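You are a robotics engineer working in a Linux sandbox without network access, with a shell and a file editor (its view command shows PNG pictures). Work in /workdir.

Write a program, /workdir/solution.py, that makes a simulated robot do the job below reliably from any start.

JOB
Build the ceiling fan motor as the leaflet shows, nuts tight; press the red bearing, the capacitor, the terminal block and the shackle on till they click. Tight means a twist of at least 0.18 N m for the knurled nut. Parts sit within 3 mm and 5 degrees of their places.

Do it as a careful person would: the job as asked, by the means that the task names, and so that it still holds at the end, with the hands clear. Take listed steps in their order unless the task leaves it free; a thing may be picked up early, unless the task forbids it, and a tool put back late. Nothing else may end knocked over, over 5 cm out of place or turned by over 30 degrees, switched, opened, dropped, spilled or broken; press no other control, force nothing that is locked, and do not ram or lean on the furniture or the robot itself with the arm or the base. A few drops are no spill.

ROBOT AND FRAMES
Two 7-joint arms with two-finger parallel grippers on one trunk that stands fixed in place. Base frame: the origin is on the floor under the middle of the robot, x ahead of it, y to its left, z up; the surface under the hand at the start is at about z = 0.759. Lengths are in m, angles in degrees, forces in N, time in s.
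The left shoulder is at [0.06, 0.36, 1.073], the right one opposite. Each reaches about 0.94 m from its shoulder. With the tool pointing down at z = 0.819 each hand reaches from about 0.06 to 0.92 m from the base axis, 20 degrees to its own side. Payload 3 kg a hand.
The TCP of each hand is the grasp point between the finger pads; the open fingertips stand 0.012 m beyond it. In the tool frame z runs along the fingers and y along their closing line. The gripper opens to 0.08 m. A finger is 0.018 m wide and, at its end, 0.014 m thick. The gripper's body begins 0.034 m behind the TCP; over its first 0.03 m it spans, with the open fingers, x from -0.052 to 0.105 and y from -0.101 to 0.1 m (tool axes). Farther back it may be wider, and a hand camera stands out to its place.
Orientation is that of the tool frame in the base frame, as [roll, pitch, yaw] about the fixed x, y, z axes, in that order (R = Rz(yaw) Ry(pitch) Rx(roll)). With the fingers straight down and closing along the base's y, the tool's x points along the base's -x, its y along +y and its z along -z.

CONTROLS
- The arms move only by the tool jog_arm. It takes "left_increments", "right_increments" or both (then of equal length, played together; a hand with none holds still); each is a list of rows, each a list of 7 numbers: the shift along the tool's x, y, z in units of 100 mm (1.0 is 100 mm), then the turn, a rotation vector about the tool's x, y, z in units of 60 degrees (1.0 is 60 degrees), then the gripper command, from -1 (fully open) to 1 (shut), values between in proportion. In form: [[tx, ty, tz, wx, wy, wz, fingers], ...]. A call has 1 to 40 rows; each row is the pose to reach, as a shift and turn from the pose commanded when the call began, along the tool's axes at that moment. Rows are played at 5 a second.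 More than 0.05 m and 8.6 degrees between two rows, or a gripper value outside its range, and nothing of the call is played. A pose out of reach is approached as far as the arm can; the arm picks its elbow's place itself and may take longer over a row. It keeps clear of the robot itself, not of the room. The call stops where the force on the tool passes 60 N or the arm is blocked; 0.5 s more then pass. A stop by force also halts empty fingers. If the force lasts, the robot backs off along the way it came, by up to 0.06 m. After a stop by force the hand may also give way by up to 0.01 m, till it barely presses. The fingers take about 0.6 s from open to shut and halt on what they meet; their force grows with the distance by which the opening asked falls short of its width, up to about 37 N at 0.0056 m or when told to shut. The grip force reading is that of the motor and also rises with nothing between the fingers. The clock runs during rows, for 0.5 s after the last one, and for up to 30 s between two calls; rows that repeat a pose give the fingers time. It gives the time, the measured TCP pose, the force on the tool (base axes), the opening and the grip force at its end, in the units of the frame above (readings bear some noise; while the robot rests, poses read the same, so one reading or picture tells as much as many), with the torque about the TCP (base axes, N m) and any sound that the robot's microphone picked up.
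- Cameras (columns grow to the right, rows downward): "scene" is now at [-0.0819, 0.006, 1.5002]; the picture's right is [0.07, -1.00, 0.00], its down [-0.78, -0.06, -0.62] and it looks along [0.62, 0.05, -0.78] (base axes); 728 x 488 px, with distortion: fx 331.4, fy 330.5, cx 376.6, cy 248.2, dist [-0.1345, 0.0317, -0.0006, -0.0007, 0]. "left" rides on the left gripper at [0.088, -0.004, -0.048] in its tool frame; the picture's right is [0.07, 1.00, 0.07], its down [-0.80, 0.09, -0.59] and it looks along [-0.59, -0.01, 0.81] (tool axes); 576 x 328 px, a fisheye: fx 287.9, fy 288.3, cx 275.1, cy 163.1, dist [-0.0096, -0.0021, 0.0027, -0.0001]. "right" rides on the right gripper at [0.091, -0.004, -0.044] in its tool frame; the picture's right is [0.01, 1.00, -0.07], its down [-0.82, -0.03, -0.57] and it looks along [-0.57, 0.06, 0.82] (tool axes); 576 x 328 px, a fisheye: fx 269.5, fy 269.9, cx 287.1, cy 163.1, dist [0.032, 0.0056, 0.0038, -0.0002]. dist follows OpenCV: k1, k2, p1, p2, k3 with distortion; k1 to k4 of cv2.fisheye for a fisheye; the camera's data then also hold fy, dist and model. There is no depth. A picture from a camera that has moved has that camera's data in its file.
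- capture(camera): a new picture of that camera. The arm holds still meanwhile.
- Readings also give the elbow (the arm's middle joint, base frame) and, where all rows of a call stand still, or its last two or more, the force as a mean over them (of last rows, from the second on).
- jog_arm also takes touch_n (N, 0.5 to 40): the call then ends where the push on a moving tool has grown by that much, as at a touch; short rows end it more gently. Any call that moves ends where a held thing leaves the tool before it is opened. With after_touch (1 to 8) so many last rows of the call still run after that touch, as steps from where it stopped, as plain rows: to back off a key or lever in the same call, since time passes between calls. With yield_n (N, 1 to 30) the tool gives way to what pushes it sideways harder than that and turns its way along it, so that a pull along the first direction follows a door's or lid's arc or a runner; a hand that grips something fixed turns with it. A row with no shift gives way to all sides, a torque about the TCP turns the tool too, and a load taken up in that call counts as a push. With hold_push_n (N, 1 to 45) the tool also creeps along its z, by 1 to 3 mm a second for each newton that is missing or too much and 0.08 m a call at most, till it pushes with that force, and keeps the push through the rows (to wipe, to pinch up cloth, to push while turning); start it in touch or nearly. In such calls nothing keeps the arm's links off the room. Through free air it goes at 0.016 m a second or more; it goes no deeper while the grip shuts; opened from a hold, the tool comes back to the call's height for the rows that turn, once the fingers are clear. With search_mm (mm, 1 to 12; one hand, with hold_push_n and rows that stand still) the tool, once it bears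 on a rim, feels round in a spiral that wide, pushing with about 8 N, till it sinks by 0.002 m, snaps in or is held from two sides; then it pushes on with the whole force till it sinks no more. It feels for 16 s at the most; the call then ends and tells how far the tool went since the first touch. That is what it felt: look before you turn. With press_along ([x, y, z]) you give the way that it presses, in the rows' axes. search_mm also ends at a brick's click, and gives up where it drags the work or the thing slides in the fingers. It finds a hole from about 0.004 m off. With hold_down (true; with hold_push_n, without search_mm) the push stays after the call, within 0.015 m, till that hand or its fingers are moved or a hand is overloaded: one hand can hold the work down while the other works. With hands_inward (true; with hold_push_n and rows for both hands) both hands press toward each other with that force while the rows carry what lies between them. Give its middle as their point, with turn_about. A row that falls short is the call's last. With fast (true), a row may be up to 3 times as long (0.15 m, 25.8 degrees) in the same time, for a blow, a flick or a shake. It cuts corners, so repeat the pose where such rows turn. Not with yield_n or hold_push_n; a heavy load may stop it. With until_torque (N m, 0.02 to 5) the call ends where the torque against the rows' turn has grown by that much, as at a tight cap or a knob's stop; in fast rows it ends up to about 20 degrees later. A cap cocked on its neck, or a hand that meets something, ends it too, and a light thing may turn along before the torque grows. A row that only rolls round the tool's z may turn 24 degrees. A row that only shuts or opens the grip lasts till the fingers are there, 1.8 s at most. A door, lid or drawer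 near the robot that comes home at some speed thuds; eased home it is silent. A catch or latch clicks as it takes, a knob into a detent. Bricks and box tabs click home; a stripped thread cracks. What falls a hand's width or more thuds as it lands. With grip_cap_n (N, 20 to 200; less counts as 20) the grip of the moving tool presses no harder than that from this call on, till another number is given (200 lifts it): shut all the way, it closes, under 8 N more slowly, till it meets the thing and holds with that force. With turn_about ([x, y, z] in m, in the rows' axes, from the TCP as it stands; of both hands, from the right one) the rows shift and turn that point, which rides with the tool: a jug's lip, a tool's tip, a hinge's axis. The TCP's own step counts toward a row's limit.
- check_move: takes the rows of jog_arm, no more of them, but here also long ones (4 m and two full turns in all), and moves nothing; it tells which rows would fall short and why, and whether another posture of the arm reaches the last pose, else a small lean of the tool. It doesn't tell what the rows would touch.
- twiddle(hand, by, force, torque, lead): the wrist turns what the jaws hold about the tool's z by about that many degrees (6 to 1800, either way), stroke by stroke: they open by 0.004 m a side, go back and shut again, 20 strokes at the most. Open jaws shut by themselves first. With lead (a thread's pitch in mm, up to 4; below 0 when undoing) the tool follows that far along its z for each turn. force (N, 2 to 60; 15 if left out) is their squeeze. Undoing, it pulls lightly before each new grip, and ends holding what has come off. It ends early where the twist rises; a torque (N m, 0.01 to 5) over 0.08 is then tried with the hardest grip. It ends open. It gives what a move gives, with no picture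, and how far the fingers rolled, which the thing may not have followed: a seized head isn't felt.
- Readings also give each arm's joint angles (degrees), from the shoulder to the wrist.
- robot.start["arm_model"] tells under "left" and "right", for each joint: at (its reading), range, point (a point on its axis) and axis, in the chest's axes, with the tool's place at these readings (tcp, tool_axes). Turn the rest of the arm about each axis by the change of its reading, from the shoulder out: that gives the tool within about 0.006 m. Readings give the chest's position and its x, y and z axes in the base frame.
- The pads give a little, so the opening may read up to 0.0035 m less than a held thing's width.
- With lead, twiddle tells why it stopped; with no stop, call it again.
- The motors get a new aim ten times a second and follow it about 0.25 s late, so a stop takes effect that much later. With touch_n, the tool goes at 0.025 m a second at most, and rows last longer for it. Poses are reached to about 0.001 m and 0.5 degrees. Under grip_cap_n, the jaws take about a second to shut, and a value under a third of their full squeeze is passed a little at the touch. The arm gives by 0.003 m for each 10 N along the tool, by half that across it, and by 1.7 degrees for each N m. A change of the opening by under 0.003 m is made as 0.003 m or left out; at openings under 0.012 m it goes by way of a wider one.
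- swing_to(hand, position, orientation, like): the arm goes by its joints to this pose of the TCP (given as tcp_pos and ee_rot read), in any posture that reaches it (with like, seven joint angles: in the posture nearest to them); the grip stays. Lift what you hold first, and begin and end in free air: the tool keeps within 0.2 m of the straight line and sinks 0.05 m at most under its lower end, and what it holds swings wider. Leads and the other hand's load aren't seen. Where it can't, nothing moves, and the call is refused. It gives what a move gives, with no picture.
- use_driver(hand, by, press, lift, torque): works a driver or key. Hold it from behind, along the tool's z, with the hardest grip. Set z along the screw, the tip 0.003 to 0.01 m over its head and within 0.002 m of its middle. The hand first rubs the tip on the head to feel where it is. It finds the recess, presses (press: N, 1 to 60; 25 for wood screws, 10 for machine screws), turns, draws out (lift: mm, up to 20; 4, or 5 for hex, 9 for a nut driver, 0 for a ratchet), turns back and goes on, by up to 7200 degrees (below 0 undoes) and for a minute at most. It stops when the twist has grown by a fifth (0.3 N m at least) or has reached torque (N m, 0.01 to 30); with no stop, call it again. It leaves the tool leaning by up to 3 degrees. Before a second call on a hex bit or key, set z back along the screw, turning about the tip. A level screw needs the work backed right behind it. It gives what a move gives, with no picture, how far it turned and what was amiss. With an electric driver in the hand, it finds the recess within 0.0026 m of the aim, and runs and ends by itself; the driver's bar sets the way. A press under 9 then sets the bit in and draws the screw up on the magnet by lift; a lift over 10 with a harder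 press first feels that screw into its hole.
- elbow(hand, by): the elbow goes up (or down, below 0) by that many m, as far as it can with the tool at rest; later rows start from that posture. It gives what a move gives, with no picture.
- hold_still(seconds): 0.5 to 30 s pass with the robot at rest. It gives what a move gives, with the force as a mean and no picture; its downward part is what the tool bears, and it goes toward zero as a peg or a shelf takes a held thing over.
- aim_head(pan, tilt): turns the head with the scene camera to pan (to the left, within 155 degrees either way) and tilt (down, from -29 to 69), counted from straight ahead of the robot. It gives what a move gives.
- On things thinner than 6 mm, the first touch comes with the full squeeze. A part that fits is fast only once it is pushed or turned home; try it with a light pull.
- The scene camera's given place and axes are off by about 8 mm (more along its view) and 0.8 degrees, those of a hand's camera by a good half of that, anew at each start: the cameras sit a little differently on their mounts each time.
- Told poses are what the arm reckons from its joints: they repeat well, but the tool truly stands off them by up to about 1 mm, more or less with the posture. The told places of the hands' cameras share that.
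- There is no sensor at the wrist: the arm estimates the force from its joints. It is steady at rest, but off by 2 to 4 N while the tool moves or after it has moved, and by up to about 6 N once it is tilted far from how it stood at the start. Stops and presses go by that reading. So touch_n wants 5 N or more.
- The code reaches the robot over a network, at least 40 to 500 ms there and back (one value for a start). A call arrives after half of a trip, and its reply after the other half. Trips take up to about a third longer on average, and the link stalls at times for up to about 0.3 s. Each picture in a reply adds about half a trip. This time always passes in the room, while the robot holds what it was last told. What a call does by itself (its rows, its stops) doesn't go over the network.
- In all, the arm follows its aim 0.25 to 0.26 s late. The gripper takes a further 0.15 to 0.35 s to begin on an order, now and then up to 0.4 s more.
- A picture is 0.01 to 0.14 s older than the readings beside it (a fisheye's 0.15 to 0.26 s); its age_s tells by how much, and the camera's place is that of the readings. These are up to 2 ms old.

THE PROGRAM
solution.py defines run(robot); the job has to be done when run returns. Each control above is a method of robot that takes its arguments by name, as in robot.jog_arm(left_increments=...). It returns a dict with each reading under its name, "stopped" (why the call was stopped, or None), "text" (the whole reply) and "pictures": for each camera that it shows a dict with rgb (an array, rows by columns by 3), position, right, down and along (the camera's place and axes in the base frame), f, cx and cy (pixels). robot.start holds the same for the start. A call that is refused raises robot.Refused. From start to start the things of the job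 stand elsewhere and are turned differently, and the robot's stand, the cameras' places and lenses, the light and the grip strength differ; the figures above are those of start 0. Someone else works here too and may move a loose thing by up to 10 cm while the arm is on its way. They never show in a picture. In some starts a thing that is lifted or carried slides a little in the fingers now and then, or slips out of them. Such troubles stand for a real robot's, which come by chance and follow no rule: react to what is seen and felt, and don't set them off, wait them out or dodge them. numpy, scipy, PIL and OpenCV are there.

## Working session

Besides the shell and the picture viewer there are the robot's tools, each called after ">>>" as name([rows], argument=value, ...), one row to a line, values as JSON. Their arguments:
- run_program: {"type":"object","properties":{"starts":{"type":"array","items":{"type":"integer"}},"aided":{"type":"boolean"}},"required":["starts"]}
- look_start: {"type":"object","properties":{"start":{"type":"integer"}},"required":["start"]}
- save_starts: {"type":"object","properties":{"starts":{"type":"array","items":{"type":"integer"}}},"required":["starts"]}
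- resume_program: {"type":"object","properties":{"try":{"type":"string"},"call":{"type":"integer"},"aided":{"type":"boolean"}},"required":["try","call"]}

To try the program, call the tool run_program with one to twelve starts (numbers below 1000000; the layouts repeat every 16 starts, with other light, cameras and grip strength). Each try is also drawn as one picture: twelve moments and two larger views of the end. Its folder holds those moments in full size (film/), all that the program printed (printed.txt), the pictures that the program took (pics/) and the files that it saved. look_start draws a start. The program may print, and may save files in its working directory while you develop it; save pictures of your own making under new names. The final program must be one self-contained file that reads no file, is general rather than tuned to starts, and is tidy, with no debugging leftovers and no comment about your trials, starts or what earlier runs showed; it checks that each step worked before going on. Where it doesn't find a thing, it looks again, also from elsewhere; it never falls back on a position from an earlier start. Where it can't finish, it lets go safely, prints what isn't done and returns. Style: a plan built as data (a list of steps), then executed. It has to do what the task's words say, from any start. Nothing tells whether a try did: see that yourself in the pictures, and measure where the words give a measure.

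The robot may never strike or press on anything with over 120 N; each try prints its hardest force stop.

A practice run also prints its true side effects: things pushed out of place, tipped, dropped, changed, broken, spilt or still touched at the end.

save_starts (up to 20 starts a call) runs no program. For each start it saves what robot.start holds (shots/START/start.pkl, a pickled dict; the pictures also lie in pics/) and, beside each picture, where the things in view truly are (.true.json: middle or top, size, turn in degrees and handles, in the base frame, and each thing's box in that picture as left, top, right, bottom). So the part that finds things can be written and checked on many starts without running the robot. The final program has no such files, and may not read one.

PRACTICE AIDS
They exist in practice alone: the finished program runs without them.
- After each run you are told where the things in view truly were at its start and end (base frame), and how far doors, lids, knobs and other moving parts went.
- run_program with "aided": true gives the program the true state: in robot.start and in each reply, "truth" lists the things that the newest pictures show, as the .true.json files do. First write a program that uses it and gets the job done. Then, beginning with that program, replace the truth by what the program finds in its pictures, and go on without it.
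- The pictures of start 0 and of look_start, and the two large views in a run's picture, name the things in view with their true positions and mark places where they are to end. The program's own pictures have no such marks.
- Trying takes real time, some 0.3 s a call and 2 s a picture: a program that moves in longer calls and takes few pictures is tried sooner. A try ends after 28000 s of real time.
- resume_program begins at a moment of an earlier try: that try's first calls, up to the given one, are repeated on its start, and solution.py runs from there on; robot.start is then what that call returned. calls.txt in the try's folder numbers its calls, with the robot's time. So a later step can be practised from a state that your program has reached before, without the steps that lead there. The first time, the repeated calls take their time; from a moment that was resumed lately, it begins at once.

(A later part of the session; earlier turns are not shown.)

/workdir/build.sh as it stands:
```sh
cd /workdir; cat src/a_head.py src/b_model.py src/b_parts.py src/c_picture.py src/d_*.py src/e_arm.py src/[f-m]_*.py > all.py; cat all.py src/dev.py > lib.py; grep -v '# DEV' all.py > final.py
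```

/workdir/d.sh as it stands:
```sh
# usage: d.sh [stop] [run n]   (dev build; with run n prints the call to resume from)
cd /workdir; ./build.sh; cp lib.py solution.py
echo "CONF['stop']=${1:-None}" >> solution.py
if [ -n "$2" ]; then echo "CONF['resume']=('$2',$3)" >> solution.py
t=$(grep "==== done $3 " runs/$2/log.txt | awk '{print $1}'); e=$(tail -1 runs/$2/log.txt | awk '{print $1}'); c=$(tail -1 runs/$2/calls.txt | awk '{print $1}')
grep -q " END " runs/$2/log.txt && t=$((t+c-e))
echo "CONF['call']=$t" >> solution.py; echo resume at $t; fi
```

```bash
cd /workdir && cat src/m_plan.py src/j_steps.py
```

```text
# ------------------------------------------------------------------------- the plan

def seat_at(z, xy=(0, 0), yaw=0):
    """A place in the housing's frame, given in millimetres."""
    return Pose(np.array([*xy, z]) * MM, turn(Z, yaw))


def make_plan():
    """The leaflet's steps, in its order."""
    return [
        Survey("find the parts"),
        Fit("press in the red bearing", RED_BEARING, seat_at(-23.7), HOUSING, 4.5, 3, press_gap=0, clicks=True),
        Fit("lay in the rotor ring", ROTOR, seat_at(-7), HOUSING, 7, 9),
        Fit("stand the stator in the bearing", STATOR, seat_at(-23.4), RED_BEARING, 15.4, 6),
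        Fit("slide on the brass spacer", SPACER, seat_at(7), STATOR, 89, 60, press_gap=18),
        Fit("slide on the blue bearing", BLUE_BEARING, seat_at(18), STATOR, 78, 60, press_gap=18, touch=FIRM_TOUCH),
        Fit("put on the upper cover", COVER, seat_at(2), STATOR, 94, 20),
        *(Fit(f"put on washer {k + 1}", WASHER, seat_at(8, stud), HOUSING, 17, 12, press_gap=10)
          for k, stud in enumerate(STUDS)),
        *(Fit(f"put on nut {k + 1}", NUT, seat_at(15.8, stud), HOUSING, 9.2, 4) for k, stud in enumerate(STUDS)),
        Tighten("tighten the nuts", run=5.8, twist=0.3),
        Fit("slide on the collar", COLLAR, seat_at(40), STATOR, 56, 35, press_gap=18, touch=FIRM_TOUCH),
        Fit("slide on the carrier", CARRIER, seat_at(54, yaw=-90), STATOR, 42, 20, press_gap=18, touch=FIRM_TOUCH),
        Fit("press on the terminal block", BLOCK, seat_at(58, (0, 37.4), -90), CARRIER, 6, 4, press_gap=0, clicks=True),
        Fit("press on the capacitor", CAPACITOR, seat_at(58, (0, -35.5)), CARRIER, 6.2, 4, press_gap=0, clicks=True,
            touch=FIRM_TOUCH),
        Straighten("set the carrier straight"),
        Fit("press on the shackle", SHACKLE, seat_at(78, yaw=-90), STATOR, 18, 12, press_gap=12, clicks=True),
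        Straighten("see that the carrier is still straight"),
    ]


def attempt(step, shop, tries=6):
    """Does a step, trying again after a failure; tells whether it is done."""
    tries = CONF.get("tries", tries)  # DEV
    for _ in range(tries):
        try:
            step.do(shop)
            return True
        except (Trouble, shop.robot.Refused) as trouble:
            print(f"{step.name}: {trouble}")
            log_trouble(step, trouble)  # DEV
    return False


def clear_hands(shop):
    """Opens both hands and moves them aside."""
    for arm in sorted(shop.arms, key=lambda arm: arm is not shop.working):
        try:
            arm.grip(max(arm.opening, arm.gap + 7 * MM))
            shop.park(arm)
        except (Trouble, shop.robot.Refused) as trouble:
            print(f"The {arm.side} hand could not be parked: {trouble}")


def run(robot):
    shop, plan = Workshop(robot), make_plan()
    shop, plan = restore(shop, plan)  # DEV
    while plan and attempt(plan[0], shop):
        plan.pop(0)
        checkpoint(shop, plan)  # DEV
    clear_hands(shop)
    print("Not done: " + "; ".join(step.name for step in plan) if plan else "The motor is built.")
    summary(shop)  # DEV
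# ------------------------------------------------------------------------- the kinds of step

HARDEST_PRESS = 55  # newtons
CARRIER_GIVE = 4  # the carrier tips this far when one of its ends is pressed


@dataclass
class Survey:
    """Finds the bench and the parts on it."""
    name: str

    def do(self, shop):
        shop.get_bearings()
        shop.bench.search(shop.survey())
        shop.bench.add_props()


@dataclass
class Fit:
    """Puts one part in its place.

    seat: its place in the housing's frame.
    guide: the fitted part that it goes into or onto.
    lead: how far above its seat it first meets the guide, in millimetres.
    drop: from how far above its seat it may be let go, in millimetres.
    press_gap: the opening with which the fingertips can press on it, in millimetres.
    clicks: whether it has to be pressed until it clicks.
    touch: the push with which it is felt in, in newtons.
    """
    name: str
    shape: Shape
    seat: Pose
    guide: Shape
    lead: float
    drop: float
    press_gap: float = None
    clicks: bool = False
    touch: float = LIGHT_TOUCH
    part: Part = None
    clicked: bool = False
    shunned: list = field(default_factory=list)

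    def do(self, shop):
        bench = shop.bench
        self.part = self.part or self.choose_part(bench)
        if not self.part.pose and self.shunned:
            self.inspect(shop)
        if not (self.on_guide(bench) or self.is_home(bench)):
            self.fetch(shop)
            self.inspect(shop)
        for _ in range(2):
            if self.on_guide(bench) and not self.is_home(bench):
                self.press(shop)
                self.inspect(shop)
        if not self.is_home(bench):
            raise Trouble(f"the {self.shape.name} is not home")
        self.part.seat = self.seat

    def choose_part(self, bench):
        """Of like parts, the one with the most room round it."""
        def room(part):
            others = [p for p in bench.known(without=part) if p.shape in (HOUSING, *KIT)]
            return min(np.linalg.norm(p.middle - part.middle) - p.shape.radius for p in others) if part.pose else -1

        return max((part for part in bench.parts if part.shape is self.shape and not part.seat), key=room)

    def place(self, bench):
        """The seat in the base frame, going by where the guide was last seen."""
        guide = bench.fitted(self.guide)[0]
        pose = guide.pose @ guide.seat.inverse() @ self.seat
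        return Pose(pose.apply(self.lead * MM * Z), turn(Z, pose.yaw)).at_height(bench.frame.pos[2] + self.seat.pos[2])

    def loaded_place(self, bench):
        """The seat as it stands under a push. A part that clicks keeps the slant that it then has to its guide."""
        place = self.place(bench)
        if self.guide is not CARRIER:
            return place
        outward = unit((place.pos - bench.housing.pose.pos) * (1, 1, 0))
        return place.turned(turn(np.cross(Z, outward), CARRIER_GIVE))

    def error(self, bench):
        """The part's pose in its seat's frame."""
        guide = bench.fitted(self.guide)[0]
        seat = guide.pose @ guide.seat.inverse() @ self.seat if self.guide is CARRIER else self.place(bench)
        return seat.inverse() @ self.part.pose

    def on_guide(self, bench):
        """Whether the part is so placed that a press may bring it home."""
        if not self.part.pose or self.press_gap is None:
            return False
        error = self.error(bench)
        aside, tilt = (4 * MM, 20) if self.lead > 10 else (2.5 * MM, 8)
        return np.linalg.norm(error.pos[:2]) < aside and error.tilt < tilt and error.pos[2] < (self.lead + 0.5) * MM

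    def is_home(self, bench):
        leeway = (4.5 * MM, 8) if self.guide is CARRIER else (2.5 * MM, 3.5)
        return bool(self.part.pose) and self.clicked >= self.clicks and self.error(bench).near(Pose(), *leeway)

    def fetch(self, shop):
        """Takes the part and puts it onto its guide, by way of the board if it has to be turned over."""
        bench, part = shop.bench, self.part
        for _ in range(4):
            pictures = shop.examine(part)
            direct = part.pose.tilt < 20 and plan_transfer(bench, shop.arms, part, [self.place(bench)], self.drop * MM,
                                                           self.shunned)
            transfer = direct or self.plan_detour(shop)
            if direct and shop.motor_seen_by is not transfer.arm:
                shop.watch_motor(transfer.arm, self.seat.apply(self.lead / 2 * MM * Z), self.guide)
            self.shunned.append(part.pose @ transfer.grasp.tool)
            hold = Hold(shop, part, transfer)
            try:
                hold.take(pictures)
                if direct:
                    return self.insert(shop.bench, hold, transfer)
                hold.put_down(transfer.goal @ transfer.spin)
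            finally:
                hold.give_back()
        raise Trouble(f"the {self.shape.name} would not come to lie right")

    def plan_detour(self, shop):
        """A transfer to a free spot that leaves the part upright, or on its side with its top ahead, or as it lies."""
        spot = shop.bench.free_spot(self.part)
        for rot in (np.eye(3), turn(Y, 90) @ turn(Z, 90), self.part.pose.rot):
            goals = [self.shape.lying(turn(Z, yaw) @ rot, spot) for yaw in (0, 45, -45, 90, -90)]
            transfer = plan_transfer(shop.bench, shop.arms, self.part, goals, 8 * MM, self.shunned,
                                     makeshift=rot is self.part.pose.rot)
            if transfer:
                return transfer
        raise Trouble(f"there is no way to grip the {self.shape.name}")

    def insert(self, bench, hold, transfer):
        """Brings the held part over its guide, looks once more, feels it in and lets it go."""
        arm, lead, seat = hold.arm, self.lead * MM, self.loaded_place(bench) @ transfer.spin
        hold.carry(seat.shifted((lead + 12 * MM) * Z))
        hold.check(arm.look())
        arm.heard, hold.shop.motor_seen_by = "", None
        arm.settle(hold.tool_for(seat.shifted((lead + 3 * MM) * Z)))
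        lowest, threaded = transfer.rise - 1 * MM, max(self.drop, self.lead - 4) * MM
        if not hold.feel_in(seat.shifted(lowest * Z), self.touch, threaded - lowest):
            raise Trouble(f"the {self.shape.name} did not go in")
        if self.guide is CARRIER and "snap" not in arm.heard:
            hold.lower(seat.shifted(-7 * MM * Z), FIRM_TOUCH)
        hold.let_go()
        self.clicked = "snap" in arm.heard

    def inspect(self, shop):
        """Sees how far along its guide the part has got; counts it as lost if it is not there."""
        bench, shape, part, seat = shop.bench, self.shape, self.part, self.place(shop.bench)
        pictures = shop.views(shop.working, seat.apply(shape.middle), 0.13 + 0.6 * shape.radius, subject=part)
        bench.track_carrier(pictures)
        blockers, ticks = bench.blockers(seat.pos, part), np.arange(-3, 4) * MM
        heights = [self.place(bench).shifted(rise * Z) for rise in np.arange(0, self.lead + 5, 5) * MM]
        level = best_match(shape, heights, pictures, lattice(ticks, ticks, ticks[1:-1]), blockers)[1]
        level = fit(shape, level, pictures, LEVEL, COARSE if shape.period else FINE, blockers)
        slants = [level.turned(turn(axis, min(11, np.degrees(4 * MM / shape.radius))), shape.middle) for axis in spokes(8)]
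        leaning = best_match(shape, [level, *slants], pictures, 1.5 * lattice(ticks, ticks, ticks), blockers)[1]
        leaning = fit(shape, leaning, pictures, FREE, COARSE, blockers)
        score, other = (match(shape, pose, pictures, blockers=blockers)[0] for pose in (level, leaning))
        part.pose = leaning if other > 1.15 * score else level
        log("inspect", score, other, self.error(bench).pos, "tilt", leaning.tilt, "yaw", self.error(bench).yaw, truth(shape, part.pose))  # DEV
        if max(score, other) < 0.7 * shape.least:
            part.lose(part.last_seen)
        seen, part.seat = part.pose, self.seat if part.pose and self.error(bench).near(Pose(), 3 * MM, 3) else None
        shop.motor_seen_by = shop.working if bench.track_motor(pictures, self.guide) else None
        part.pose, part.seat = seen, None

    def pressing_pose(self, shop, to_go):
        """An arm, its pose with the fingertips on top of the seated part, and how far above that it has to stop.

        A part that is far up the shaft is first pressed with flat fingertips, which keep it from jamming.
        """
        bench, seat, choices = shop.bench, self.loaded_place(shop.bench), []
        relief, top = bench.relief(without=self.part), seat.apply(self.shape.height * Z)
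        for arm, yaw, tilt in itertools.product(shop.arms, range(90, 450, 180 if self.shape is SHACKLE else 15), (0, 50)):
            rot = seat.rot @ turn(Z, yaw) @ turn(Y, tilt) @ DOWN
            tool = Pose(top - rot @ (-HALF_PAD * np.sign(tilt), 0, FINGERTIP), rot)
            rise = max(0.0, relief.depth(tool.apply(arm.outline(self.press_gap * MM + 6 * MM)), 3).max())
            if rise == 0 or rise < to_go - 15 * MM:
                choices.append((arm.strain(tool) + tilt + 10 * (arm is not shop.working), arm, tool, rise))
        for _, arm, tool, rise in sorted(choices, key=lambda choice: choice[0]):
            if within_reach(bench, arm, tool):
                return arm, tool, rise and rise + 6 * MM
        raise Trouble(f"there is no room to press the {self.shape.name}")

    def press(self, shop):
        """Presses the part down with the fingertips, harder and harder until it has got there."""
        bench, top, to_go = shop.bench, self.shape.height * Z, self.error(shop.bench).pos[2]
        arm, tool, rise = self.pressing_pose(shop, to_go)
        give = self.loaded_place(bench).apply(top) - self.place(bench).apply(top)
        start = tool.shifted((to_go + 12 * MM) * Z - give)
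        clear = max(0.0, bench.relief().depth(start.apply(finger_points(0)), 3).max() + 5 * MM)
        shop.travel(arm, start.shifted(clear * Z), self.press_gap * MM)
        arm.settle(start.shifted(clear * Z), within=0.7 * MM)
        unloaded, arm.heard = arm.force, ""
        arm.move(start.at_height(tool.pos[2] + rise - 3 * MM), 2 * MM, touch_n=15)
        for _ in range(80):
            load, short = arm.force - unloaded, arm.pose.pos[2] - tool.pos[2] - rise
            self.clicked |= "snap" in arm.heard
            there = self.clicked if self.clicks else short < 1 * MM and (rise or load[2] > 15)
            log("  press", load[2], short / MM, load[:2] * MM, (arm.pose.pos - tool.pos)[:2], arm.pose.axis * 10 * MM, arm.heard)  # DEV
            if there or load[2] > HARDEST_PRESS or "limit" in str(arm.stopped):
                break
            sideways = (load - np.clip(load, -4, 4)) * (0.15 * MM, 0.15 * MM, 0)
            arm.move(arm.aim.shifted(give + sideways - np.clip(short / 3, 2 * MM, 4 * MM) * Z), 1.5 * MM)
            give = 0
        arm.move(start, 5 * MM)


@dataclass
class Tighten:
    """Runs the nuts down crosswise, so that the cover stays level, and then turns each one tight.

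    run: how far the nuts have to go down, in millimetres, at one turn for each.
    twist: the torque at which a nut counts as tight, in newton metres.
    """
    name: str
    run: float
    twist: float
    turned: dict = field(default_factory=dict)

    STROKE, OPEN = 118, 34 * MM

    def do(self, shop):
        nuts = shop.bench.fitted(NUT)
        for nut in nuts:
            if self.turned.setdefault(nut, 0) < 360 * self.run - 240:
                self.run_down(shop, self.reach_round(shop, nut), nut, 360 * self.run - 240)
                self.turn_tight(shop, shop.working, nut, test=True)  # DEV
        for nut in 2 * nuts:
            arm = self.reach_round(shop, nut)
            self.run_down(shop, arm, nut, 360 * self.run + 150)
            self.turn_tight(shop, arm, nut)

    def tool_on(self, shop, nut, angle):
        """The tool's pose on a nut, that many degrees into a stroke, with the camera facing the shaft."""
        housing = shop.bench.housing.pose
        top = housing.apply(self.seat_after(nut, angle).apply((NUT.height - 0.5 * MM) * Z))
        return Pose(top, turn(Z, heading(housing.pos - top) + self.STROKE / 2 - angle) @ DOWN)

    def seat_after(self, nut, angle):
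        """A nut's place in the housing's frame once it is turned that much farther."""
        before, after = np.minimum((self.turned[nut] + np.array([0, angle])) / 360, self.run)
        return nut.seat.shifted((before - after) * MM * Z)

    def reach_round(self, shop, nut):
        """Brings open fingers round a nut; gives the arm."""
        arm = shop.arm_for(nut.middle)
        shop.watch_motor(arm, nut.seat.pos)
        tool = self.tool_on(shop, nut, 0)
        shop.travel(arm, tool.shifted(22 * MM * Z), self.OPEN)
        if not arm.move(tool, 3 * MM, touch_n=LIGHT_TOUCH):
            raise Trouble("the fingers do not get round a nut")
        arm.settle(tool)
        return arm

    def count_turn(self, shop, nut, angle):
        nut.seat = self.seat_after(nut, angle)
        nut.pose = shop.bench.housing.pose @ nut.seat
        self.turned[nut] += angle
        shop.motor_seen_by = None

    def way_back(self, shop, nut, start):
        return [start, *line(start, self.tool_on(shop, nut, 0), 10 * MM, swing=23.8)]

    def run_down(self, shop, arm, nut, goal):
        """Makes quick strokes, a few in each call, until a nut has been turned that far."""
        while self.turned[nut] < goal:
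            poses, openings = [], []
            while self.turned[nut] < goal and len(poses) < 28:
                back = self.way_back(shop, nut, poses[-1] if poses else arm.aim)
                forth = [self.tool_on(shop, nut, angle) for angle in np.linspace(0, self.STROKE, 6)]
                poses += back + forth
                openings += [self.OPEN] * len(back) + [0] * len(forth)
                self.count_turn(shop, nut, self.STROKE)
            if not arm.follow(poses, openings) or abs(arm.gap - 2 * NUT.radius) > 3.5 * MM:
                log("NOTE", "stroke", arm.stopped, arm.gap / MM)  # DEV
                arm.grip(self.OPEN)
                raise Trouble("the fingers lost a nut")
        log("run down", self.turned[nut], arm.torque[2], arm.force * MM, truth(NUT, nut.pose))  # DEV
        arm.grip(self.OPEN)

    def turn_tight(self, shop, arm, nut, test=False):
        """Makes slow strokes until a nut resists with the twist asked."""
        for _ in range(12):
            arm.follow(self.way_back(shop, nut, arm.aim) + [self.tool_on(shop, nut, angle) for angle in (0, 5, 10)])
            arm.grip(0)
            start, holds = arm.pose, abs(arm.gap - 2 * NUT.radius) < 3.5 * MM
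            stroke = [self.tool_on(shop, nut, angle) for angle in range(13, self.STROKE + 1, 3)]
            if test: stroke = stroke[:15]  # DEV
            resists = not arm.follow(stroke, until_torque=self.twist)
            log("  test" if test else "tight" if resists else "  loose", resists, self.turned[nut], start.offset(arm.pose)[1], arm.torque[2], arm.gap / MM, truth(NUT, nut.pose))  # DEV
            self.count_turn(shop, nut, start.offset(arm.pose)[1])
            arm.grip(self.OPEN)
            if test: return  # DEV
            if holds and resists:
                return
        raise Trouble("a nut does not get tight")


@dataclass
class Straighten:
    """Swings the loaded carrier, which turns freely on the shaft, back to its place by the capacitor's top."""
    name: str

    def do(self, shop):
        capacitor = shop.bench.fitted(CAPACITOR)[0]
        arm = shop.arm_for(shop.bench.housing.pose.apply(capacitor.seat.pos))
        for allowed in (1.8, 1.8, 2.2, 3):
            shop.watch_motor(arm, capacitor.seat.pos * Z)
            swing = (shop.bench.housing.pose.inverse() @ capacitor.pose @ capacitor.seat.inverse()).yaw
            if abs(swing) < allowed:
                return
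            self.swing_back(shop, arm, capacitor, swing)
        raise Trouble("the carrier does not stay straight")

    def swing_back(self, shop, arm, capacitor, swing):
        width, yaws = 2 * CAPACITOR.radius, np.linspace(swing, 0, 3 + int(abs(swing) / 3))
        grips = [capacitor.seat @ Pose(CAPACITOR.height * Z, turn(Z, yaw) @ DOWN) for yaw in (90, -90)]
        arcs = [[shop.bench.housing.pose @ Pose(rot=turn(Z, yaw)) @ grip for yaw in yaws] for grip in grips]
        arc = min(arcs, key=lambda arc: arm.strain(arc[0]) + arm.strain(arc[-1]))
        shop.travel(arm, arc[0].shifted(25 * MM * Z), width + 20 * MM)
        if not arm.move(arc[0], 3 * MM, touch_n=LIGHT_TOUCH):
            raise Trouble("the fingers do not get round the capacitor")
        arm.grip(width)
        arm.follow(arc)
        arm.settle(arc[-1], within=0.5 * MM)
        arm.grip(width + 20 * MM)
```

```bash
cd /workdir && cat src/h_shop.py src/i_hold.py src/d_wide.py
```

```text
# ------------------------------------------------------------------------- moving and looking

# Views of the housing for calibrating a camera: yaw toward the other arm, tilt and distance.
CALIBRATION_VIEWS = ((0, 0, 0.30), (0, 30, 0.22), (-55, 0, 0.19), (0, 0, 0.17),
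                     (60, 25, 0.21), (110, 0, 0.18), (170, 0, 0.20), (120, 25, 0.26))
# Points of the bench frame to look at for a view of the whole bench, and to wait at.
SURVEY_POINTS = ((-0.09, -0.03), (-0.07, -0.18), (0.1, -0.2), (0.1, -0.35), (-0.07, -0.33), (-0.07, -0.48), (0.1, -0.5),
                 (-0.07, 0.5), (0.04, 0.43), (-0.08, 0.36), (-0.09, 0.22), (0.04, 0.22), (0.04, 0.1), (-0.09, 0.08))
PARKING = {"right": (0.1, -0.38, 0.2), "left": (0.06, 0.46, 0.2)}


class Workshop:
    """The two arms at the bench. One arm works at a time while the other waits aside."""

    def __init__(self, robot):
        self.robot = robot
        self.arms = [Arm(robot, "right"), Arm(robot, "left")]
        self.bench = Bench(Pose((0.5, 0.0, 0.81)))  # straight ahead, until the housing has been seen
        self.working = None
        self.motor_seen_by = None

    def arm_for(self, point):
        return self.arms[int(self.bench.frame.local(point)[1] > 0.02)]

    def engage(self, arm):
        """Makes an arm the working one, and parks the other."""
        if self.working not in (None, arm):
            self.park(self.working)
        self.working = arm

    def park(self, arm):
        self.travel(arm, Pose(self.bench.frame.apply(PARKING[arm.side]), DOWN))

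    def travel(self, arm, goal, opening=WIDEST, hold=None):
        """Moves a hand to a pose anywhere over the bench: briskly if it is empty, else low and gently."""
        self.engage(arm)
        airspace = self.bench.airspace(without=hold and hold.part)
        if hold:
            arm.aim = arm.pose
            points = np.vstack([arm.outline(hold.grasp.width), hold.pose.apply(hold.part.shape.skin)])
        else:
            points = np.vstack([arm.body, *map(finger_points, np.linspace(arm.gap, opening, 3).round(3))])
            lack = airspace.depth(arm.pose.apply(points), 4).max() + 4 * MM
            if lack > 0:
                arm.move(arm.aim.shifted(lack * Z), 15 * MM)
            arm.opening = opening
        for way in (self.glide, self.swing) if hold else (self.swing, self.glide):
            path = way(arm, goal, points, airspace)
            if path:
                if not arm.follow(paced(path, 22 * MM if hold else 45 * MM)):
                    raise Trouble(f"the {arm.side} arm did not get through ({arm.stopped})")
                return
        raise Trouble(f"there is no way for the {arm.side} arm")

    def glide(self, arm, goal, points, airspace):
        """A path to goal that carries the points just over everything in the way, or None."""
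        first, last = (arm.kinematics.solve(pose, margin=-10) for pose in (arm.aim, goal))
        if last is None:
            return None
        path = [arm.aim, *arm.kinematics.sweep(arm.angles if first is None else first, last)[1:-1], goal]
        for k, pose in enumerate(path):
            wanted = min(4 * k, 4 * (len(path) - 1 - k), 20) * MM
            path[k] = pose.shifted(max(0.0, wanted - self.bench.wall_gap(pose.apply(points))) * self.bench.frame.rot[:, 1])
        heights = np.array([pose.pos[2] + airspace.depth(pose.apply(points), 12).max() + 12 * MM for pose in path])
        heights = np.maximum(heights, min(arm.aim.pos[2], goal.pos[2]))
        heights[[0, -1]] = np.maximum(heights[[0, -1]], (arm.aim.pos[2], goal.pos[2]))
        heights = grey_dilation(heights, structure=-10 * MM * np.maximum(np.abs(np.arange(-25, 26)) - 1, 0), mode="nearest")
        heights = np.minimum(np.maximum.accumulate(heights), np.maximum.accumulate(heights[::-1])[::-1])
        path = [arm.aim, *(pose.at_height(z) for pose, z in zip(path, heights)), goal]
        return path if arm.can_follow(path[1:]) else None

    def swing(self, arm, goal, points, airspace):
        """Rises as far as needed and swings over goal by the joints; gives the path from there, or None."""
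        over = goal
        for _ in range(4):
            angles = arm.kinematics.solve(over, margin=0)
            if angles is None:
                break
            sweep = arm.kinematics.sweep(arm.angles, angles)
            swept = np.array([pose.apply(points) for pose in sweep])
            if self.bench.wall_gap(swept).min() < 15 * MM:
                break
            lacks = airspace.depth(swept, 12).max(1) + 14 * MM
            if lacks.max() < 0:
                return arm.swing(over, angles) and [arm.aim, goal]
            lower_end = min(arm.aim.pos[2], over.pos[2])
            height = max(max(pose.pos[2], lower_end) + lack for pose, lack in zip(sweep, lacks) if lack >= 0) + 8 * MM
            over = goal.at_height(max(over.pos[2], height))
            if arm.aim.pos[2] < height and not arm.follow(paced([arm.aim, arm.aim.at_height(height)], 35 * MM)):
                break
        return None

    def view_pose(self, arm, point, yaw, tilt, distance):
        """The tool's pose at which its camera looks straight at a point."""
        rot = self.bench.frame.rot @ turn(Z, yaw) @ turn(Y, tilt) @ DOWN
        return Pose(point - rot @ arm.mount.apply(distance * Z), rot)

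    def views(self, arm, point, distance, count=2, subject=None):
        """Pictures of a point from different sides, from which nothing stands before it."""
        bench, pictures, choices = self.bench, [], []
        airspace, others = bench.airspace(), bench.relief(without=subject)
        for yaw, tilt, extra in itertools.product(range(-180, 180, 20), (-15, 0, 15, 30), (0, 0.03, 0.07, 0.12)):
            tool = self.view_pose(arm, point, yaw, tilt, distance + extra)
            hand, sight = tool.apply(arm.outline(WIDEST)), np.linspace(point, (tool @ arm.mount).pos, 60)[6:]
            if airspace.depth(hand, 12).max() < -15 * MM and bench.wall_gap(hand) > 25 * MM:
                hidden = others.depth(sight, 6).max() > 0
                choices.append((arm.strain(tool) + 150 * extra + 8 * hidden + 0.03 * abs(tilt - 15 * (count == 1))
                                + 3 * (tilt < 0), tool))

        def sameness(tool):
            return sum(max(0.0, 38 - angle_between((tool @ arm.mount).axis, p.pose.axis)) for p in pictures)

        while len(pictures) < count:
            choices.sort(key=lambda choice: choice[0] + 0.01 * choice[1].offset(arm.aim)[1] + sameness(choice[1]))
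            tool = next((tool for _, tool in choices if within_reach(bench, arm, tool)), None)
            if tool is None:
                raise Trouble("there is no free view")
            self.travel(arm, tool)
            pictures.append(arm.look())
        return pictures

    def find_housing(self, pictures, floors):
        """The housing's pose in some pictures, or None."""
        cells = grid(np.arange(0.25, 0.8, 3 * MM), np.arange(-0.3, 0.3, 3 * MM), [np.mean(floors)])[:, :, 0]
        finds = [recognise(HOUSING, spot, pictures, floors) for spot in likely_spots(HOUSING, pictures, [cells], 2)]
        score, pose = max(finds, key=lambda find: find[0], default=(0, None))
        log("housing", score)  # DEV
        if score < HOUSING.least:
            return None
        pose = steady(HOUSING, pose, pictures)
        return Pose(pose.pos, turn(Z, wrap(pose.yaw, 90)))

    def get_bearings(self):
        """Finds the housing, which sets the bench frame, and calibrates both cameras over it."""
        right, left = self.arms
        self.park(right)
        for aside in (0.0, 0.12, -0.12):
            self.travel(left, self.view_pose(left, self.bench.frame.pos + aside * Y, 0, 10, 0.3))
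            frame = self.find_housing([left.look()], self.bench.frame.pos[2] + np.array([-40, -30, -20]) * MM)
            if frame:
                frame = Pose(frame.pos)
                break
        for arm in (left, right):
            if not frame:
                raise Trouble("the lower housing is not to be seen")
            self.bench, pictures = Bench(frame), []
            for yaw, tilt, distance in CALIBRATION_VIEWS:
                tool = self.view_pose(arm, frame.pos, yaw * arm.inward, tilt, distance)
                if within_reach(self.bench, arm, tool):
                    self.travel(arm, tool)
                    pictures.append(arm.look())
            arm.mount_error = find_mount_error(pictures)
            for picture in pictures:
                picture.pose = picture.told @ arm.mount_error
            frame = self.find_housing(pictures, frame.pos[2] + np.arange(-46, -13, 4) * MM)
        if not frame:
            raise Trouble("the lower housing is not to be seen")
        self.bench = Bench(frame)

    def survey(self):
        """Pictures of the whole bench."""
        points = self.bench.frame.apply([(*point, BOARD * MM) for point in SURVEY_POINTS])
        return [self.views(self.arm_for(point), point, 0.26, count=1)[0] for point in points]

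    def seek(self, part):
        """Looks for a lost part: where it was last, all over the bench, then on top of other parts."""
        pictures = []
        if part.last_seen is not None:
            below = np.array([*part.last_seen[:2], self.bench.floors[2]])
            pictures = self.views(self.arm_for(below), below, 0.24, count=3)
            self.bench.take_stock(pictures)
            self.bench.search(pictures)
        if not part.pose:
            pictures += self.survey()
            self.bench.take_stock(pictures)
            self.bench.search(pictures)
        if not part.pose:
            self.bench.search(pictures, on_parts=True)
        if not part.pose:
            raise Trouble(f"the {part.shape.name} is not to be seen")

    def examine(self, part):
        """Gets the exact pose of a loose part from close pictures, and gives these."""
        for _ in range(3):
            if not part.pose:
                self.seek(part)
            shape, blockers = part.shape, self.bench.blockers(part.middle, part)
            pictures = self.views(self.arm_for(part.middle), part.middle, 0.12 + 0.8 * shape.radius, subject=part)
            score, pose = reconsider(shape, part.pose, pictures, self.bench.floors, blockers)
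            log("examine", shape.name, score, pose.apply(shape.middle), "tilt", pose.tilt, "yaw", pose.yaw, "change", pose.apply(shape.middle) - part.middle)  # DEV
            if not shape.period:
                pose = pose @ Pose(rot=turn(Z, heading(self.bench.frame.rot[:, 0] @ pose.rot)))
            if score > shape.least:
                part.pose = pose
                self.bench.take_stock(pictures)
            else:
                part.lose(part.middle)
            self.bench.search(pictures)
            if part.pose is pose:
                return pictures
        raise Trouble(f"the {part.shape.name} is not where it seemed to be")

    def watch_motor(self, arm, point, guide=HOUSING):
        """Follows the motor in close pictures of a point of its frame; steps back to find it if it has been moved."""
        bench = self.bench
        if not bench.track_motor(self.views(arm, bench.housing.pose.apply(point), 0.16), guide):
            bench.track_motor(self.views(arm, bench.housing.pose.pos, 0.28), reach=120)
            if not bench.track_motor(self.views(arm, bench.housing.pose.apply(point), 0.2), guide):
                raise Trouble("the motor is not to be seen")
        self.motor_seen_by = arm


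# ------------------------------------------------------------------------- taking and carrying

LIGHT_TOUCH, FIRM_TOUCH = 7, 20  # newtons
CATCH = 0.5 * MM  # a hole finds its pin from this far off


class Hold:
    """A part in the fingers. pose is the part's pose in the tool frame."""

    def __init__(self, shop, part, transfer):
        self.shop, self.part, self.arm, self.grasp = shop, part, transfer.arm, transfer.grasp
        self.opening = transfer.opening
        self.pose = self.grasp.tool.inverse()
        self.looks = self.origin = None

    def take(self, pictures):
        """Goes over the part, makes sure that it is still there, and grips it."""
        shop, arm, part, grasp = self.shop, self.arm, self.part, self.grasp
        tool = part.pose @ grasp.tool
        above = (shop.bench.relief().depth(tool.apply(finger_points(0)), 6).max() + 8 * MM) * Z
        shop.travel(arm, tool.shifted(above), self.opening)
        picture, blockers = arm.look(), shop.bench.blockers(part.middle, part)
        own = [p for p in (*pictures, picture) if np.array_equal(p.focal, picture.focal)]
        pose = fit(part.shape, part.pose, own, SLIDE, COARSE[2:], blockers)
        score = match(part.shape, fit(part.shape, pose, [picture], SLIDE, FINE, blockers), [picture], blockers=blockers)[0]
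        log("hover", score, pose.pos - part.pose.pos, pose.yaw - part.pose.yaw, fit(part.shape, pose, [picture], SLIDE, FINE, blockers).pos - pose.pos)  # DEV
        if score < 0.4 * part.shape.least:
            raise Trouble(f"the {part.shape.name} has moved")
        part.pose, tool = pose, pose @ grasp.tool
        arm.settle(tool.shifted(above), within=0.7 * MM)
        arm.move(tool.shifted(-3 * MM * Z * grasp.grounded), (1 if grasp.grounded else 3) * MM, touch_n=LIGHT_TOUCH)
        arrived = arm.pose.near(tool, 2.5 * MM, 2)
        if arrived:
            arm.grip(0)
        log("gripped", arrived, arm.gap / MM, grasp.width / MM, arm.pose.pos - tool.pos)  # DEV
        if not (arrived and self.firm):
            arm.grip(self.opening)
            arm.move(tool.shifted(above), 10 * MM)
            raise Trouble(f"the fingers missed the {part.shape.name}")
        self.pose = self.pose.shifted(arm.pose.local(tool.pos) * (1, 0, 1))
        self.origin, self.looks = part.pose, arm.look().in_frame(arm.pose)
        part.lose(part.middle)

    @property
    def firm(self):
        return -4 * MM < self.arm.gap - self.grasp.width < 2.5 * MM

    @property
    def where(self):
        """The part's pose in the base frame."""
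        return self.arm.pose @ self.pose

    def tool_for(self, pose):
        return pose @ self.pose.inverse()

    def check(self, picture):
        """Takes note if a picture shows that the part has slid down or turned in the fingers."""
        slip = find_slip(self.part.shape, self.pose, self.looks, picture.in_frame(picture.tool))
        self.pose = slip @ self.pose

    def carry(self, pose):
        """Lifts the part gently and brings it to a pose."""
        if self.arm.move(self.arm.aim.shifted(8 * MM * Z), 3 * MM) and self.firm:
            self.shop.travel(self.arm, self.tool_for(pose), hold=self)
        if not self.firm:
            raise Trouble(f"the {self.part.shape.name} slipped out")

    def lower(self, pose, touch=LIGHT_TOUCH):
        """Moves the part to a pose until it meets something; gives how far above the pose it then is."""
        self.arm.move(self.tool_for(pose), 1.5 * MM, touch_n=touch)
        log("lower", touch, self.where.pos - pose.pos, "F", self.arm.force * MM, self.arm.heard)  # DEV
        return (self.where.pos - pose.pos)[2]

    def feel_in(self, seat, touch, enough):
        """Lowers the part; where it meets a rim, tries the likeliest places nearby. Tells whether it got that low."""
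        lever = self.part.shape.radius * np.radians(1)
        doubt = np.random.default_rng(0).standard_t(4, (3000, 3)) * (0.7, 0.7, 0.4 * bool(self.part.shape.period)) * MM
        guesses, level = doubt, np.inf
        aim = seat
        for _ in range(20):
            short = self.lower(aim, touch)
            log("  at", self.where.pos - seat.pos)  # DEV
            if short < enough or not self.firm:
                return short < enough
            tried = np.array([*((self.where.pos + aim.pos) / 2 - seat.pos)[:2], wrap(aim.yaw - seat.yaw) * lever])
            if short < level - 4 * MM:
                guesses, level = doubt + tried / 2, short
            guesses = guesses[np.linalg.norm(guesses - tried, axis=1) > CATCH]
            x, y, arc = guesses[KDTree(guesses).query_ball_point(guesses[:300], CATCH, return_length=True).argmax()]
            aim = seat.shifted(np.array([x, y, 0])).turned(turn(Z, arc / lever))
            clear = self.tool_for(aim.shifted((short + 2.5 * MM) * Z))
            self.arm.follow([self.arm.aim.at_height(clear.pos[2])] * 2 + [clear] * 2)
        return False

    def let_go(self):
        """Takes the push off, opens, and draws the fingers up clear of the part."""
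        arm = self.arm
        arm.move(arm.pose.shifted(0.3 * MM * Z), 2 * MM)
        self.part.pose, self.part.last_seen = self.where, self.where.pos
        arm.grip(self.grasp.width + 7 * MM)
        arm.move(arm.aim.shifted(20 * MM * Z), 7 * MM)

    def put_down(self, pose):
        self.carry(pose.shifted(12 * MM * Z))
        self.lower(pose.shifted(-2 * MM * Z))
        self.let_go()

    def give_back(self):
        """After a failure, puts the part back where it lay, or notes where it fell."""
        try:
            if self.origin and not self.part.pose and self.firm:
                self.put_down(self.origin)
        finally:
            if not self.part.pose:
                self.part.lose(self.where.pos)


def plan_view(pictures, colour, points):
    """The likeness to a colour and the amount of corners at some points, as means over the pictures that show them."""
    sums = np.zeros((3, *points.shape[:-1]))
    for picture in pictures:
        near = picture.overlooks(points)
        pixels = picture.project(points[near])
        values = [picture.likeness(colour, pixels), sample(picture.corners, pixels), np.ones(len(pixels))]
        sums[:, near] += picture.shows(pixels) * values
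    return sums[:2] / np.maximum(sums[2], 1.5)


def likely_spots(shape, pictures, layers, count, allowed=True):
    """The points where colours and corners most suggest the shape, lying on one of some grids above each other."""
    pitch = np.linalg.norm((layers[0][0, 1] - layers[0][0, 0])[:2])
    best, spots = np.zeros(layers[0].shape[:2]), layers[0]
    for cells, up in itertools.product(layers, (Z, *shape.sides)):
        pose = shape.lying(turn_onto(up, Z), np.zeros(3))
        scores, corners, levels = [], [], []
        for colour, points in shape.seen_from(pose.local(Z))[1].items():
            points = pose.apply(points)
            levels.append(cells + points[:, 2].mean() * Z)
            likeness, angular = plan_view(pictures, colour, levels[-1])
            corners.append(angular)
            radii = np.linalg.norm(points[:, :2], axis=1) / pitch
            inside, around = (cv2.filter2D(likeness, -1, rings(r)) for r in (radii, radii.max() + np.arange(3, 7)))
            scores.append(np.maximum(inside - 0.95 * around, 0) + 0.002)
        if scores:
            compact = np.interp(corners[0], (0.12, 0.3), (0, 1)) if shape.radius < 30 * MM else 1
            score = np.exp(np.log(scores).mean(0)) * compact
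            best, spots = np.maximum(best, score), np.where((score > best)[..., None], levels[0], spots)
    best *= allowed
    peaks = (best == maximum_filter(best, int(1.5 * shape.radius / pitch))) & (best > 0.015)
    return spots[peaks][np.argsort(-best[peaks])[:count]]


def rings(radii):
    """A filter kernel that averages over circles of those radii."""
    size = int(radii.max()) + 1
    points = np.multiply.outer(radii, spokes(8 * size)).reshape(-1, 3)
    kernel = np.histogram2d(points[:, 0], points[:, 1], np.arange(-size - 0.5, size + 1))[0]
    return kernel / kernel.sum()


def closest_views(pictures, point, count=3):
    showing = [picture for picture in pictures if picture.overlooks(point) and picture.sees(point[None])[0]]
    return sorted(showing, key=lambda picture: np.linalg.norm(picture.pose.pos - point))[:count]


def steady(shape, pose, pictures, floors=(), blockers=()):
    """Fits a pose, keeping it level, and on one of the floors, where it nearly is so."""
    pose = fit(shape, pose, pictures, blockers=blockers)
    ups = [Z, -Z, *((X, -X, Y, -Y) if shape.period else [unit(pose.rot[2] * (1, 1, 0))])]
    up = max((pose.rot @ up for up in ups), key=lambda v: v[2])
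    if angle_between(up, Z) > np.degrees(1.5 * MM / shape.radius):
        return pose
    pose = pose.turned(turn_onto(up, Z), about=shape.middle)
    pose = fit(shape, pose, pictures, LEVEL, FINE, blockers)
    for floor in floors:
        drop = pose.apply(shape.skin)[:, 2].min() - floor
        if abs(drop) < 1.2 * MM:
            return fit(shape, pose.shifted(-drop * Z), pictures, SLIDE, FINE, blockers)
    return pose


def recognise(shape, spot, pictures, floors, blockers=()):
    """The score and pose of the likeliest way that the shape lies on a floor, about in line with a spot."""
    pictures = closest_views(pictures, spot)
    sight = sum((unit(picture.pose.pos - spot) for picture in pictures), 1e-6 * Z)
    slant = np.array([X, Y, sight / sight[2]])

    def best(poses, shifts, count):
        return [pose for _, pose in ranked_matches(shape, poses, pictures, shifts)[:count]]

    poses = []
    for up in (Z, *shape.sides):
        span = shape.period if abs(up[2]) == 1 else 180 if shape.flips else 360
        for yaw in np.arange(0, max(span, 1), min(15, np.degrees(5 * MM / shape.radius))):
            pose = shape.lying(turn(Z, yaw) @ turn_onto(up, Z), spot)
            poses.append(pose.shifted((pose.apply(shape.landmark) - spot) @ slant * (1, 1, 0)))
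    wide, near = np.arange(-10, 11, 2) * MM, np.arange(-4.5, 5, 1.5) * MM
    poses = best(poses, lattice(wide, wide, np.array(floors) - spot[2]) @ slant, 3)
    leaning = [pose.turned(turn(axis, min(22, np.degrees(8 * MM / shape.radius))), about=shape.middle)
               for pose in poses[:2] for axis in spokes(8)]
    poses += best(leaning, lattice(near, near, 2 * near[2:5]), 2)
    return best_match(shape, [steady(shape, pose, pictures, floors) for pose in poses], pictures, blockers=blockers)


def reconsider(shape, pose, pictures, floors, blockers=()):
    """The score and pose of a part that is known roughly, with all other ways it could lie there tried again."""
    spot, pose = pose.apply(shape.landmark), steady(shape, pose, pictures, floors, blockers)
    return max((match(shape, pose, pictures, blockers=blockers)[0], pose),
               recognise(shape, spot, pictures, floors, blockers), key=lambda f: f[0])


def find_slip(shape, pose, before, after):
    """How a held part has slid down or swung between two pictures, all given in the tool frame."""
    edges, blur = shape.seen_from(pose.local(before.pose.pos))[0], np.arange(-1, 1.1, 0.5) * MM
    points = thinned((pose.apply(edges[:, None, :3]) + lattice(blur, blur, blur)).reshape(-1, 3), 6000)
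    points = thinned(points[before.sees(points)], 600)
    if len(points) < 50:
        return Pose()
    was, ticks, finds = sample(before.grain, before.project(points)), np.arange(0, 9, 0.5) * MM, []
    shifts = np.unique((lattice(ticks, ticks) @ [-before.tool.rot[2], -after.tool.rot[2]]).round(4), axis=0)
    for steps in (0, 1, -1, 2, -2, 3, -3, 5, -5):
        swung = Pose().turned(turn(Y, np.degrees(steps * 0.7 * MM / max(shape.radius, shape.height))), about=5 * MM * Z)
        now = sample(after.grain, after.project(swung.apply(points) + shifts[:, None]))
        scores = unit(now.reshape(len(shifts), -1)) @ unit(was.ravel()) - 0.03 * bool(steps) - 0.03 * shifts.any(1)
        finds.append((scores.max(), swung.shifted(shifts[scores.argmax()])))
        if not steps: still = scores[~shifts.any(1)][0]  # DEV
    score, slip = max(finds, key=lambda find: find[0])
    log("SLID" if not slip.near(Pose(), 1e-4, 0.1) else "in hand", score, slip.pos, turn_vector(slip.rot)[1], still)  # DEV
    return slip if score > 0.5 else Pose()
```

```bash
cd /workdir && sed -i 's/- 0.03 \* bool(steps) - 0.03/- 0.07 * bool(steps) - 0.03/' src/d_wide.py && ./d.sh None && echo "CONF['tries']=4" >> solution.py && python -c "import solution" && cat src/dev.py | head -90
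```

```text
import os, pickle, time, sys, io, traceback
FINDS = {}
STATE = dict(calls=0, t=0, pics=0, notes=[], sounds=[], maxf=0)
CONF = dict(resume=None, stop=None)
def log(*a):
    def f(v):
        if isinstance(v, np.ndarray): return "(" + " ".join("%.1f" % x for x in v.ravel() * 1000) + ")"
        if isinstance(v, (float, np.floating)): return "%.2f" % v
        return str(v)
    line = "%4d %4.0f p%d " % (STATE["calls"], STATE["t"], STATE["pics"]) + " ".join(f(v) for v in a)
    if a[0] in ("SLID", "searched", "missing", "check_move", "motor not seen", "NOTE"): STATE["notes"].append(str(STATE["calls"]) + ":" + " ".join(f(v) for v in a)[:40])
    if os.getcwd() != "/workdir":
        with open("log.txt", "a") as o: o.write(line + "\n")
    elif os.environ.get("V"): print(line)
def truth(shape, pose):
    t = STATE.get("truth")
    if not t: return ""
    t = t["things"] if isinstance(t, dict) else t
    m = pose.apply(shape.middle); t = [x for x in t if shape.name.split()[-1] == x["name"].split()[-1] and "centre" in x]
    if not t: return "TRUE none"
    x = min(t, key=lambda x: np.linalg.norm(x["centre"] - m))
    return "TRUE d%s yaw %s tilt %s z %s" % (((x["centre"] - m) / MM).round(1).tolist(), x.get("yaw"), x.get("tilt"), x.get("foot_top_z"))
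def log_reply(arm):
    r = arm.reply; STATE["t"] = r["t"]; STATE["maxf"] = max(STATE["maxf"], np.linalg.norm(arm.force))
    h = [l for l in r["text"].splitlines() if "heard" in l]
    if h: STATE["sounds"].append("%d:%s" % (STATE["calls"], h[0][7:30])); log("  ~", h)
    if arm.stopped and "touch" not in arm.stopped: log("  stopped", arm.stopped, arm.pose.pos, arm.force * MM)
def log_picture(arm, picture, data):
    STATE["pics"] += 1
    os.makedirs("p", exist_ok=True)
    d = {k: v for k, v in data.items() if k != "rgb"}
    pickle.dump((d, (arm.mount_error.pos, arm.mount_error.rot), (arm.pose.pos, arm.pose.rot), arm.gap, picture.white, arm.side, STATE["calls"], cv2.imencode(".jpg", picture.rgb, [1, 97, cv2.IMWRITE_JPEG_SAMPLING_FACTOR, 0x111111])[1].tobytes()), open("p/%d.pkl" % STATE["pics"], "wb"))
def log_trouble(step, trouble):
    log("TROUBLE", step.name, trouble, [f.name for f in traceback.extract_tb(trouble.__traceback__)])
SHAPES = {s.name: s for s in (HOUSING, *KIT, *PROPS.values())}
CLASSES = {k: v for k, v in list(globals().items()) if isinstance(v, type) and v.__module__ == Pose.__module__}
class P_(pickle.Pickler):
    def persistent_id(self, o):
        if isinstance(o, Shape): return ("s", o.name)
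        if isinstance(o, type) and CLASSES.get(o.__name__) is o: return ("c", o.__name__)
        if o is STATE.get("robot", 0): return ("r", 0)
class U_(pickle.Unpickler):
    def persistent_load(self, i): return SHAPES[i[1]] if i[0] == "s" else CLASSES[i[1]] if i[0] == "c" else STATE.get("robot")
def checkpoint(shop, plan):
    n = len(make_plan()) - len(plan)
    log("==== done", n, make_plan()[n - 1].name, "q", [a.angles.round().astype(int).tolist() for a in shop.arms])
    with open("ck%d.pkl" % n, "wb") as o: P_(o).dump((shop, STATE["calls"]))
    if CONF["stop"] == n: del plan[:]
def restore(shop, plan):
    for k in CONF.get("skip", ()): plan[k - 1].do = lambda shop: None
    if CONF["resume"]:
        name, n = CONF["resume"]
        fresh = shop
        shop, calls = U_(open("/workdir/runs/%s/ck%d.pkl" % (name, n), "rb")).load()
        for a, b in zip([shop, *shop.arms], [fresh, *fresh.arms]): a.__dict__ = {**b.__dict__, **a.__dict__}
        for a, b in zip(shop.arms, fresh.arms): a.body = b.body
        STATE["calls"] += CONF.get("call", calls)
        for p in shop.bench.known(): p.pose = Pose(p.pose.pos, Rotation.from_matrix(p.pose.rot).as_matrix())
        for a in shop.arms: a._read(STATE["robot"].start)
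        return shop, plan[n:]
    return shop, plan
def summary(shop):
    log("END", [(p.shape.name, (p.middle * 1000).round(1).tolist()) for p in shop.bench.fitted()][:1])
    print("sounds", *STATE["sounds"], "| notes", STATE["notes"][:12], "| maxF %.0f pics %d cpu %.0f" % (STATE["maxf"], STATE["pics"], time.process_time()))
class Counting:
    def __init__(self, robot): self._r = robot
    def __getattr__(self, k):
        v = getattr(self._r, k)
        if k in ("start", "Refused"): return v
        def call(*a, **kw):
            STATE["calls"] += 1
            r = v(*a, **kw)
            if r.get("truth"): STATE["truth"] = r["truth"]
            return r
        return call
_run = run
def run(robot):
    STATE["robot"] = Counting(robot)
    _run(STATE["robot"])
```

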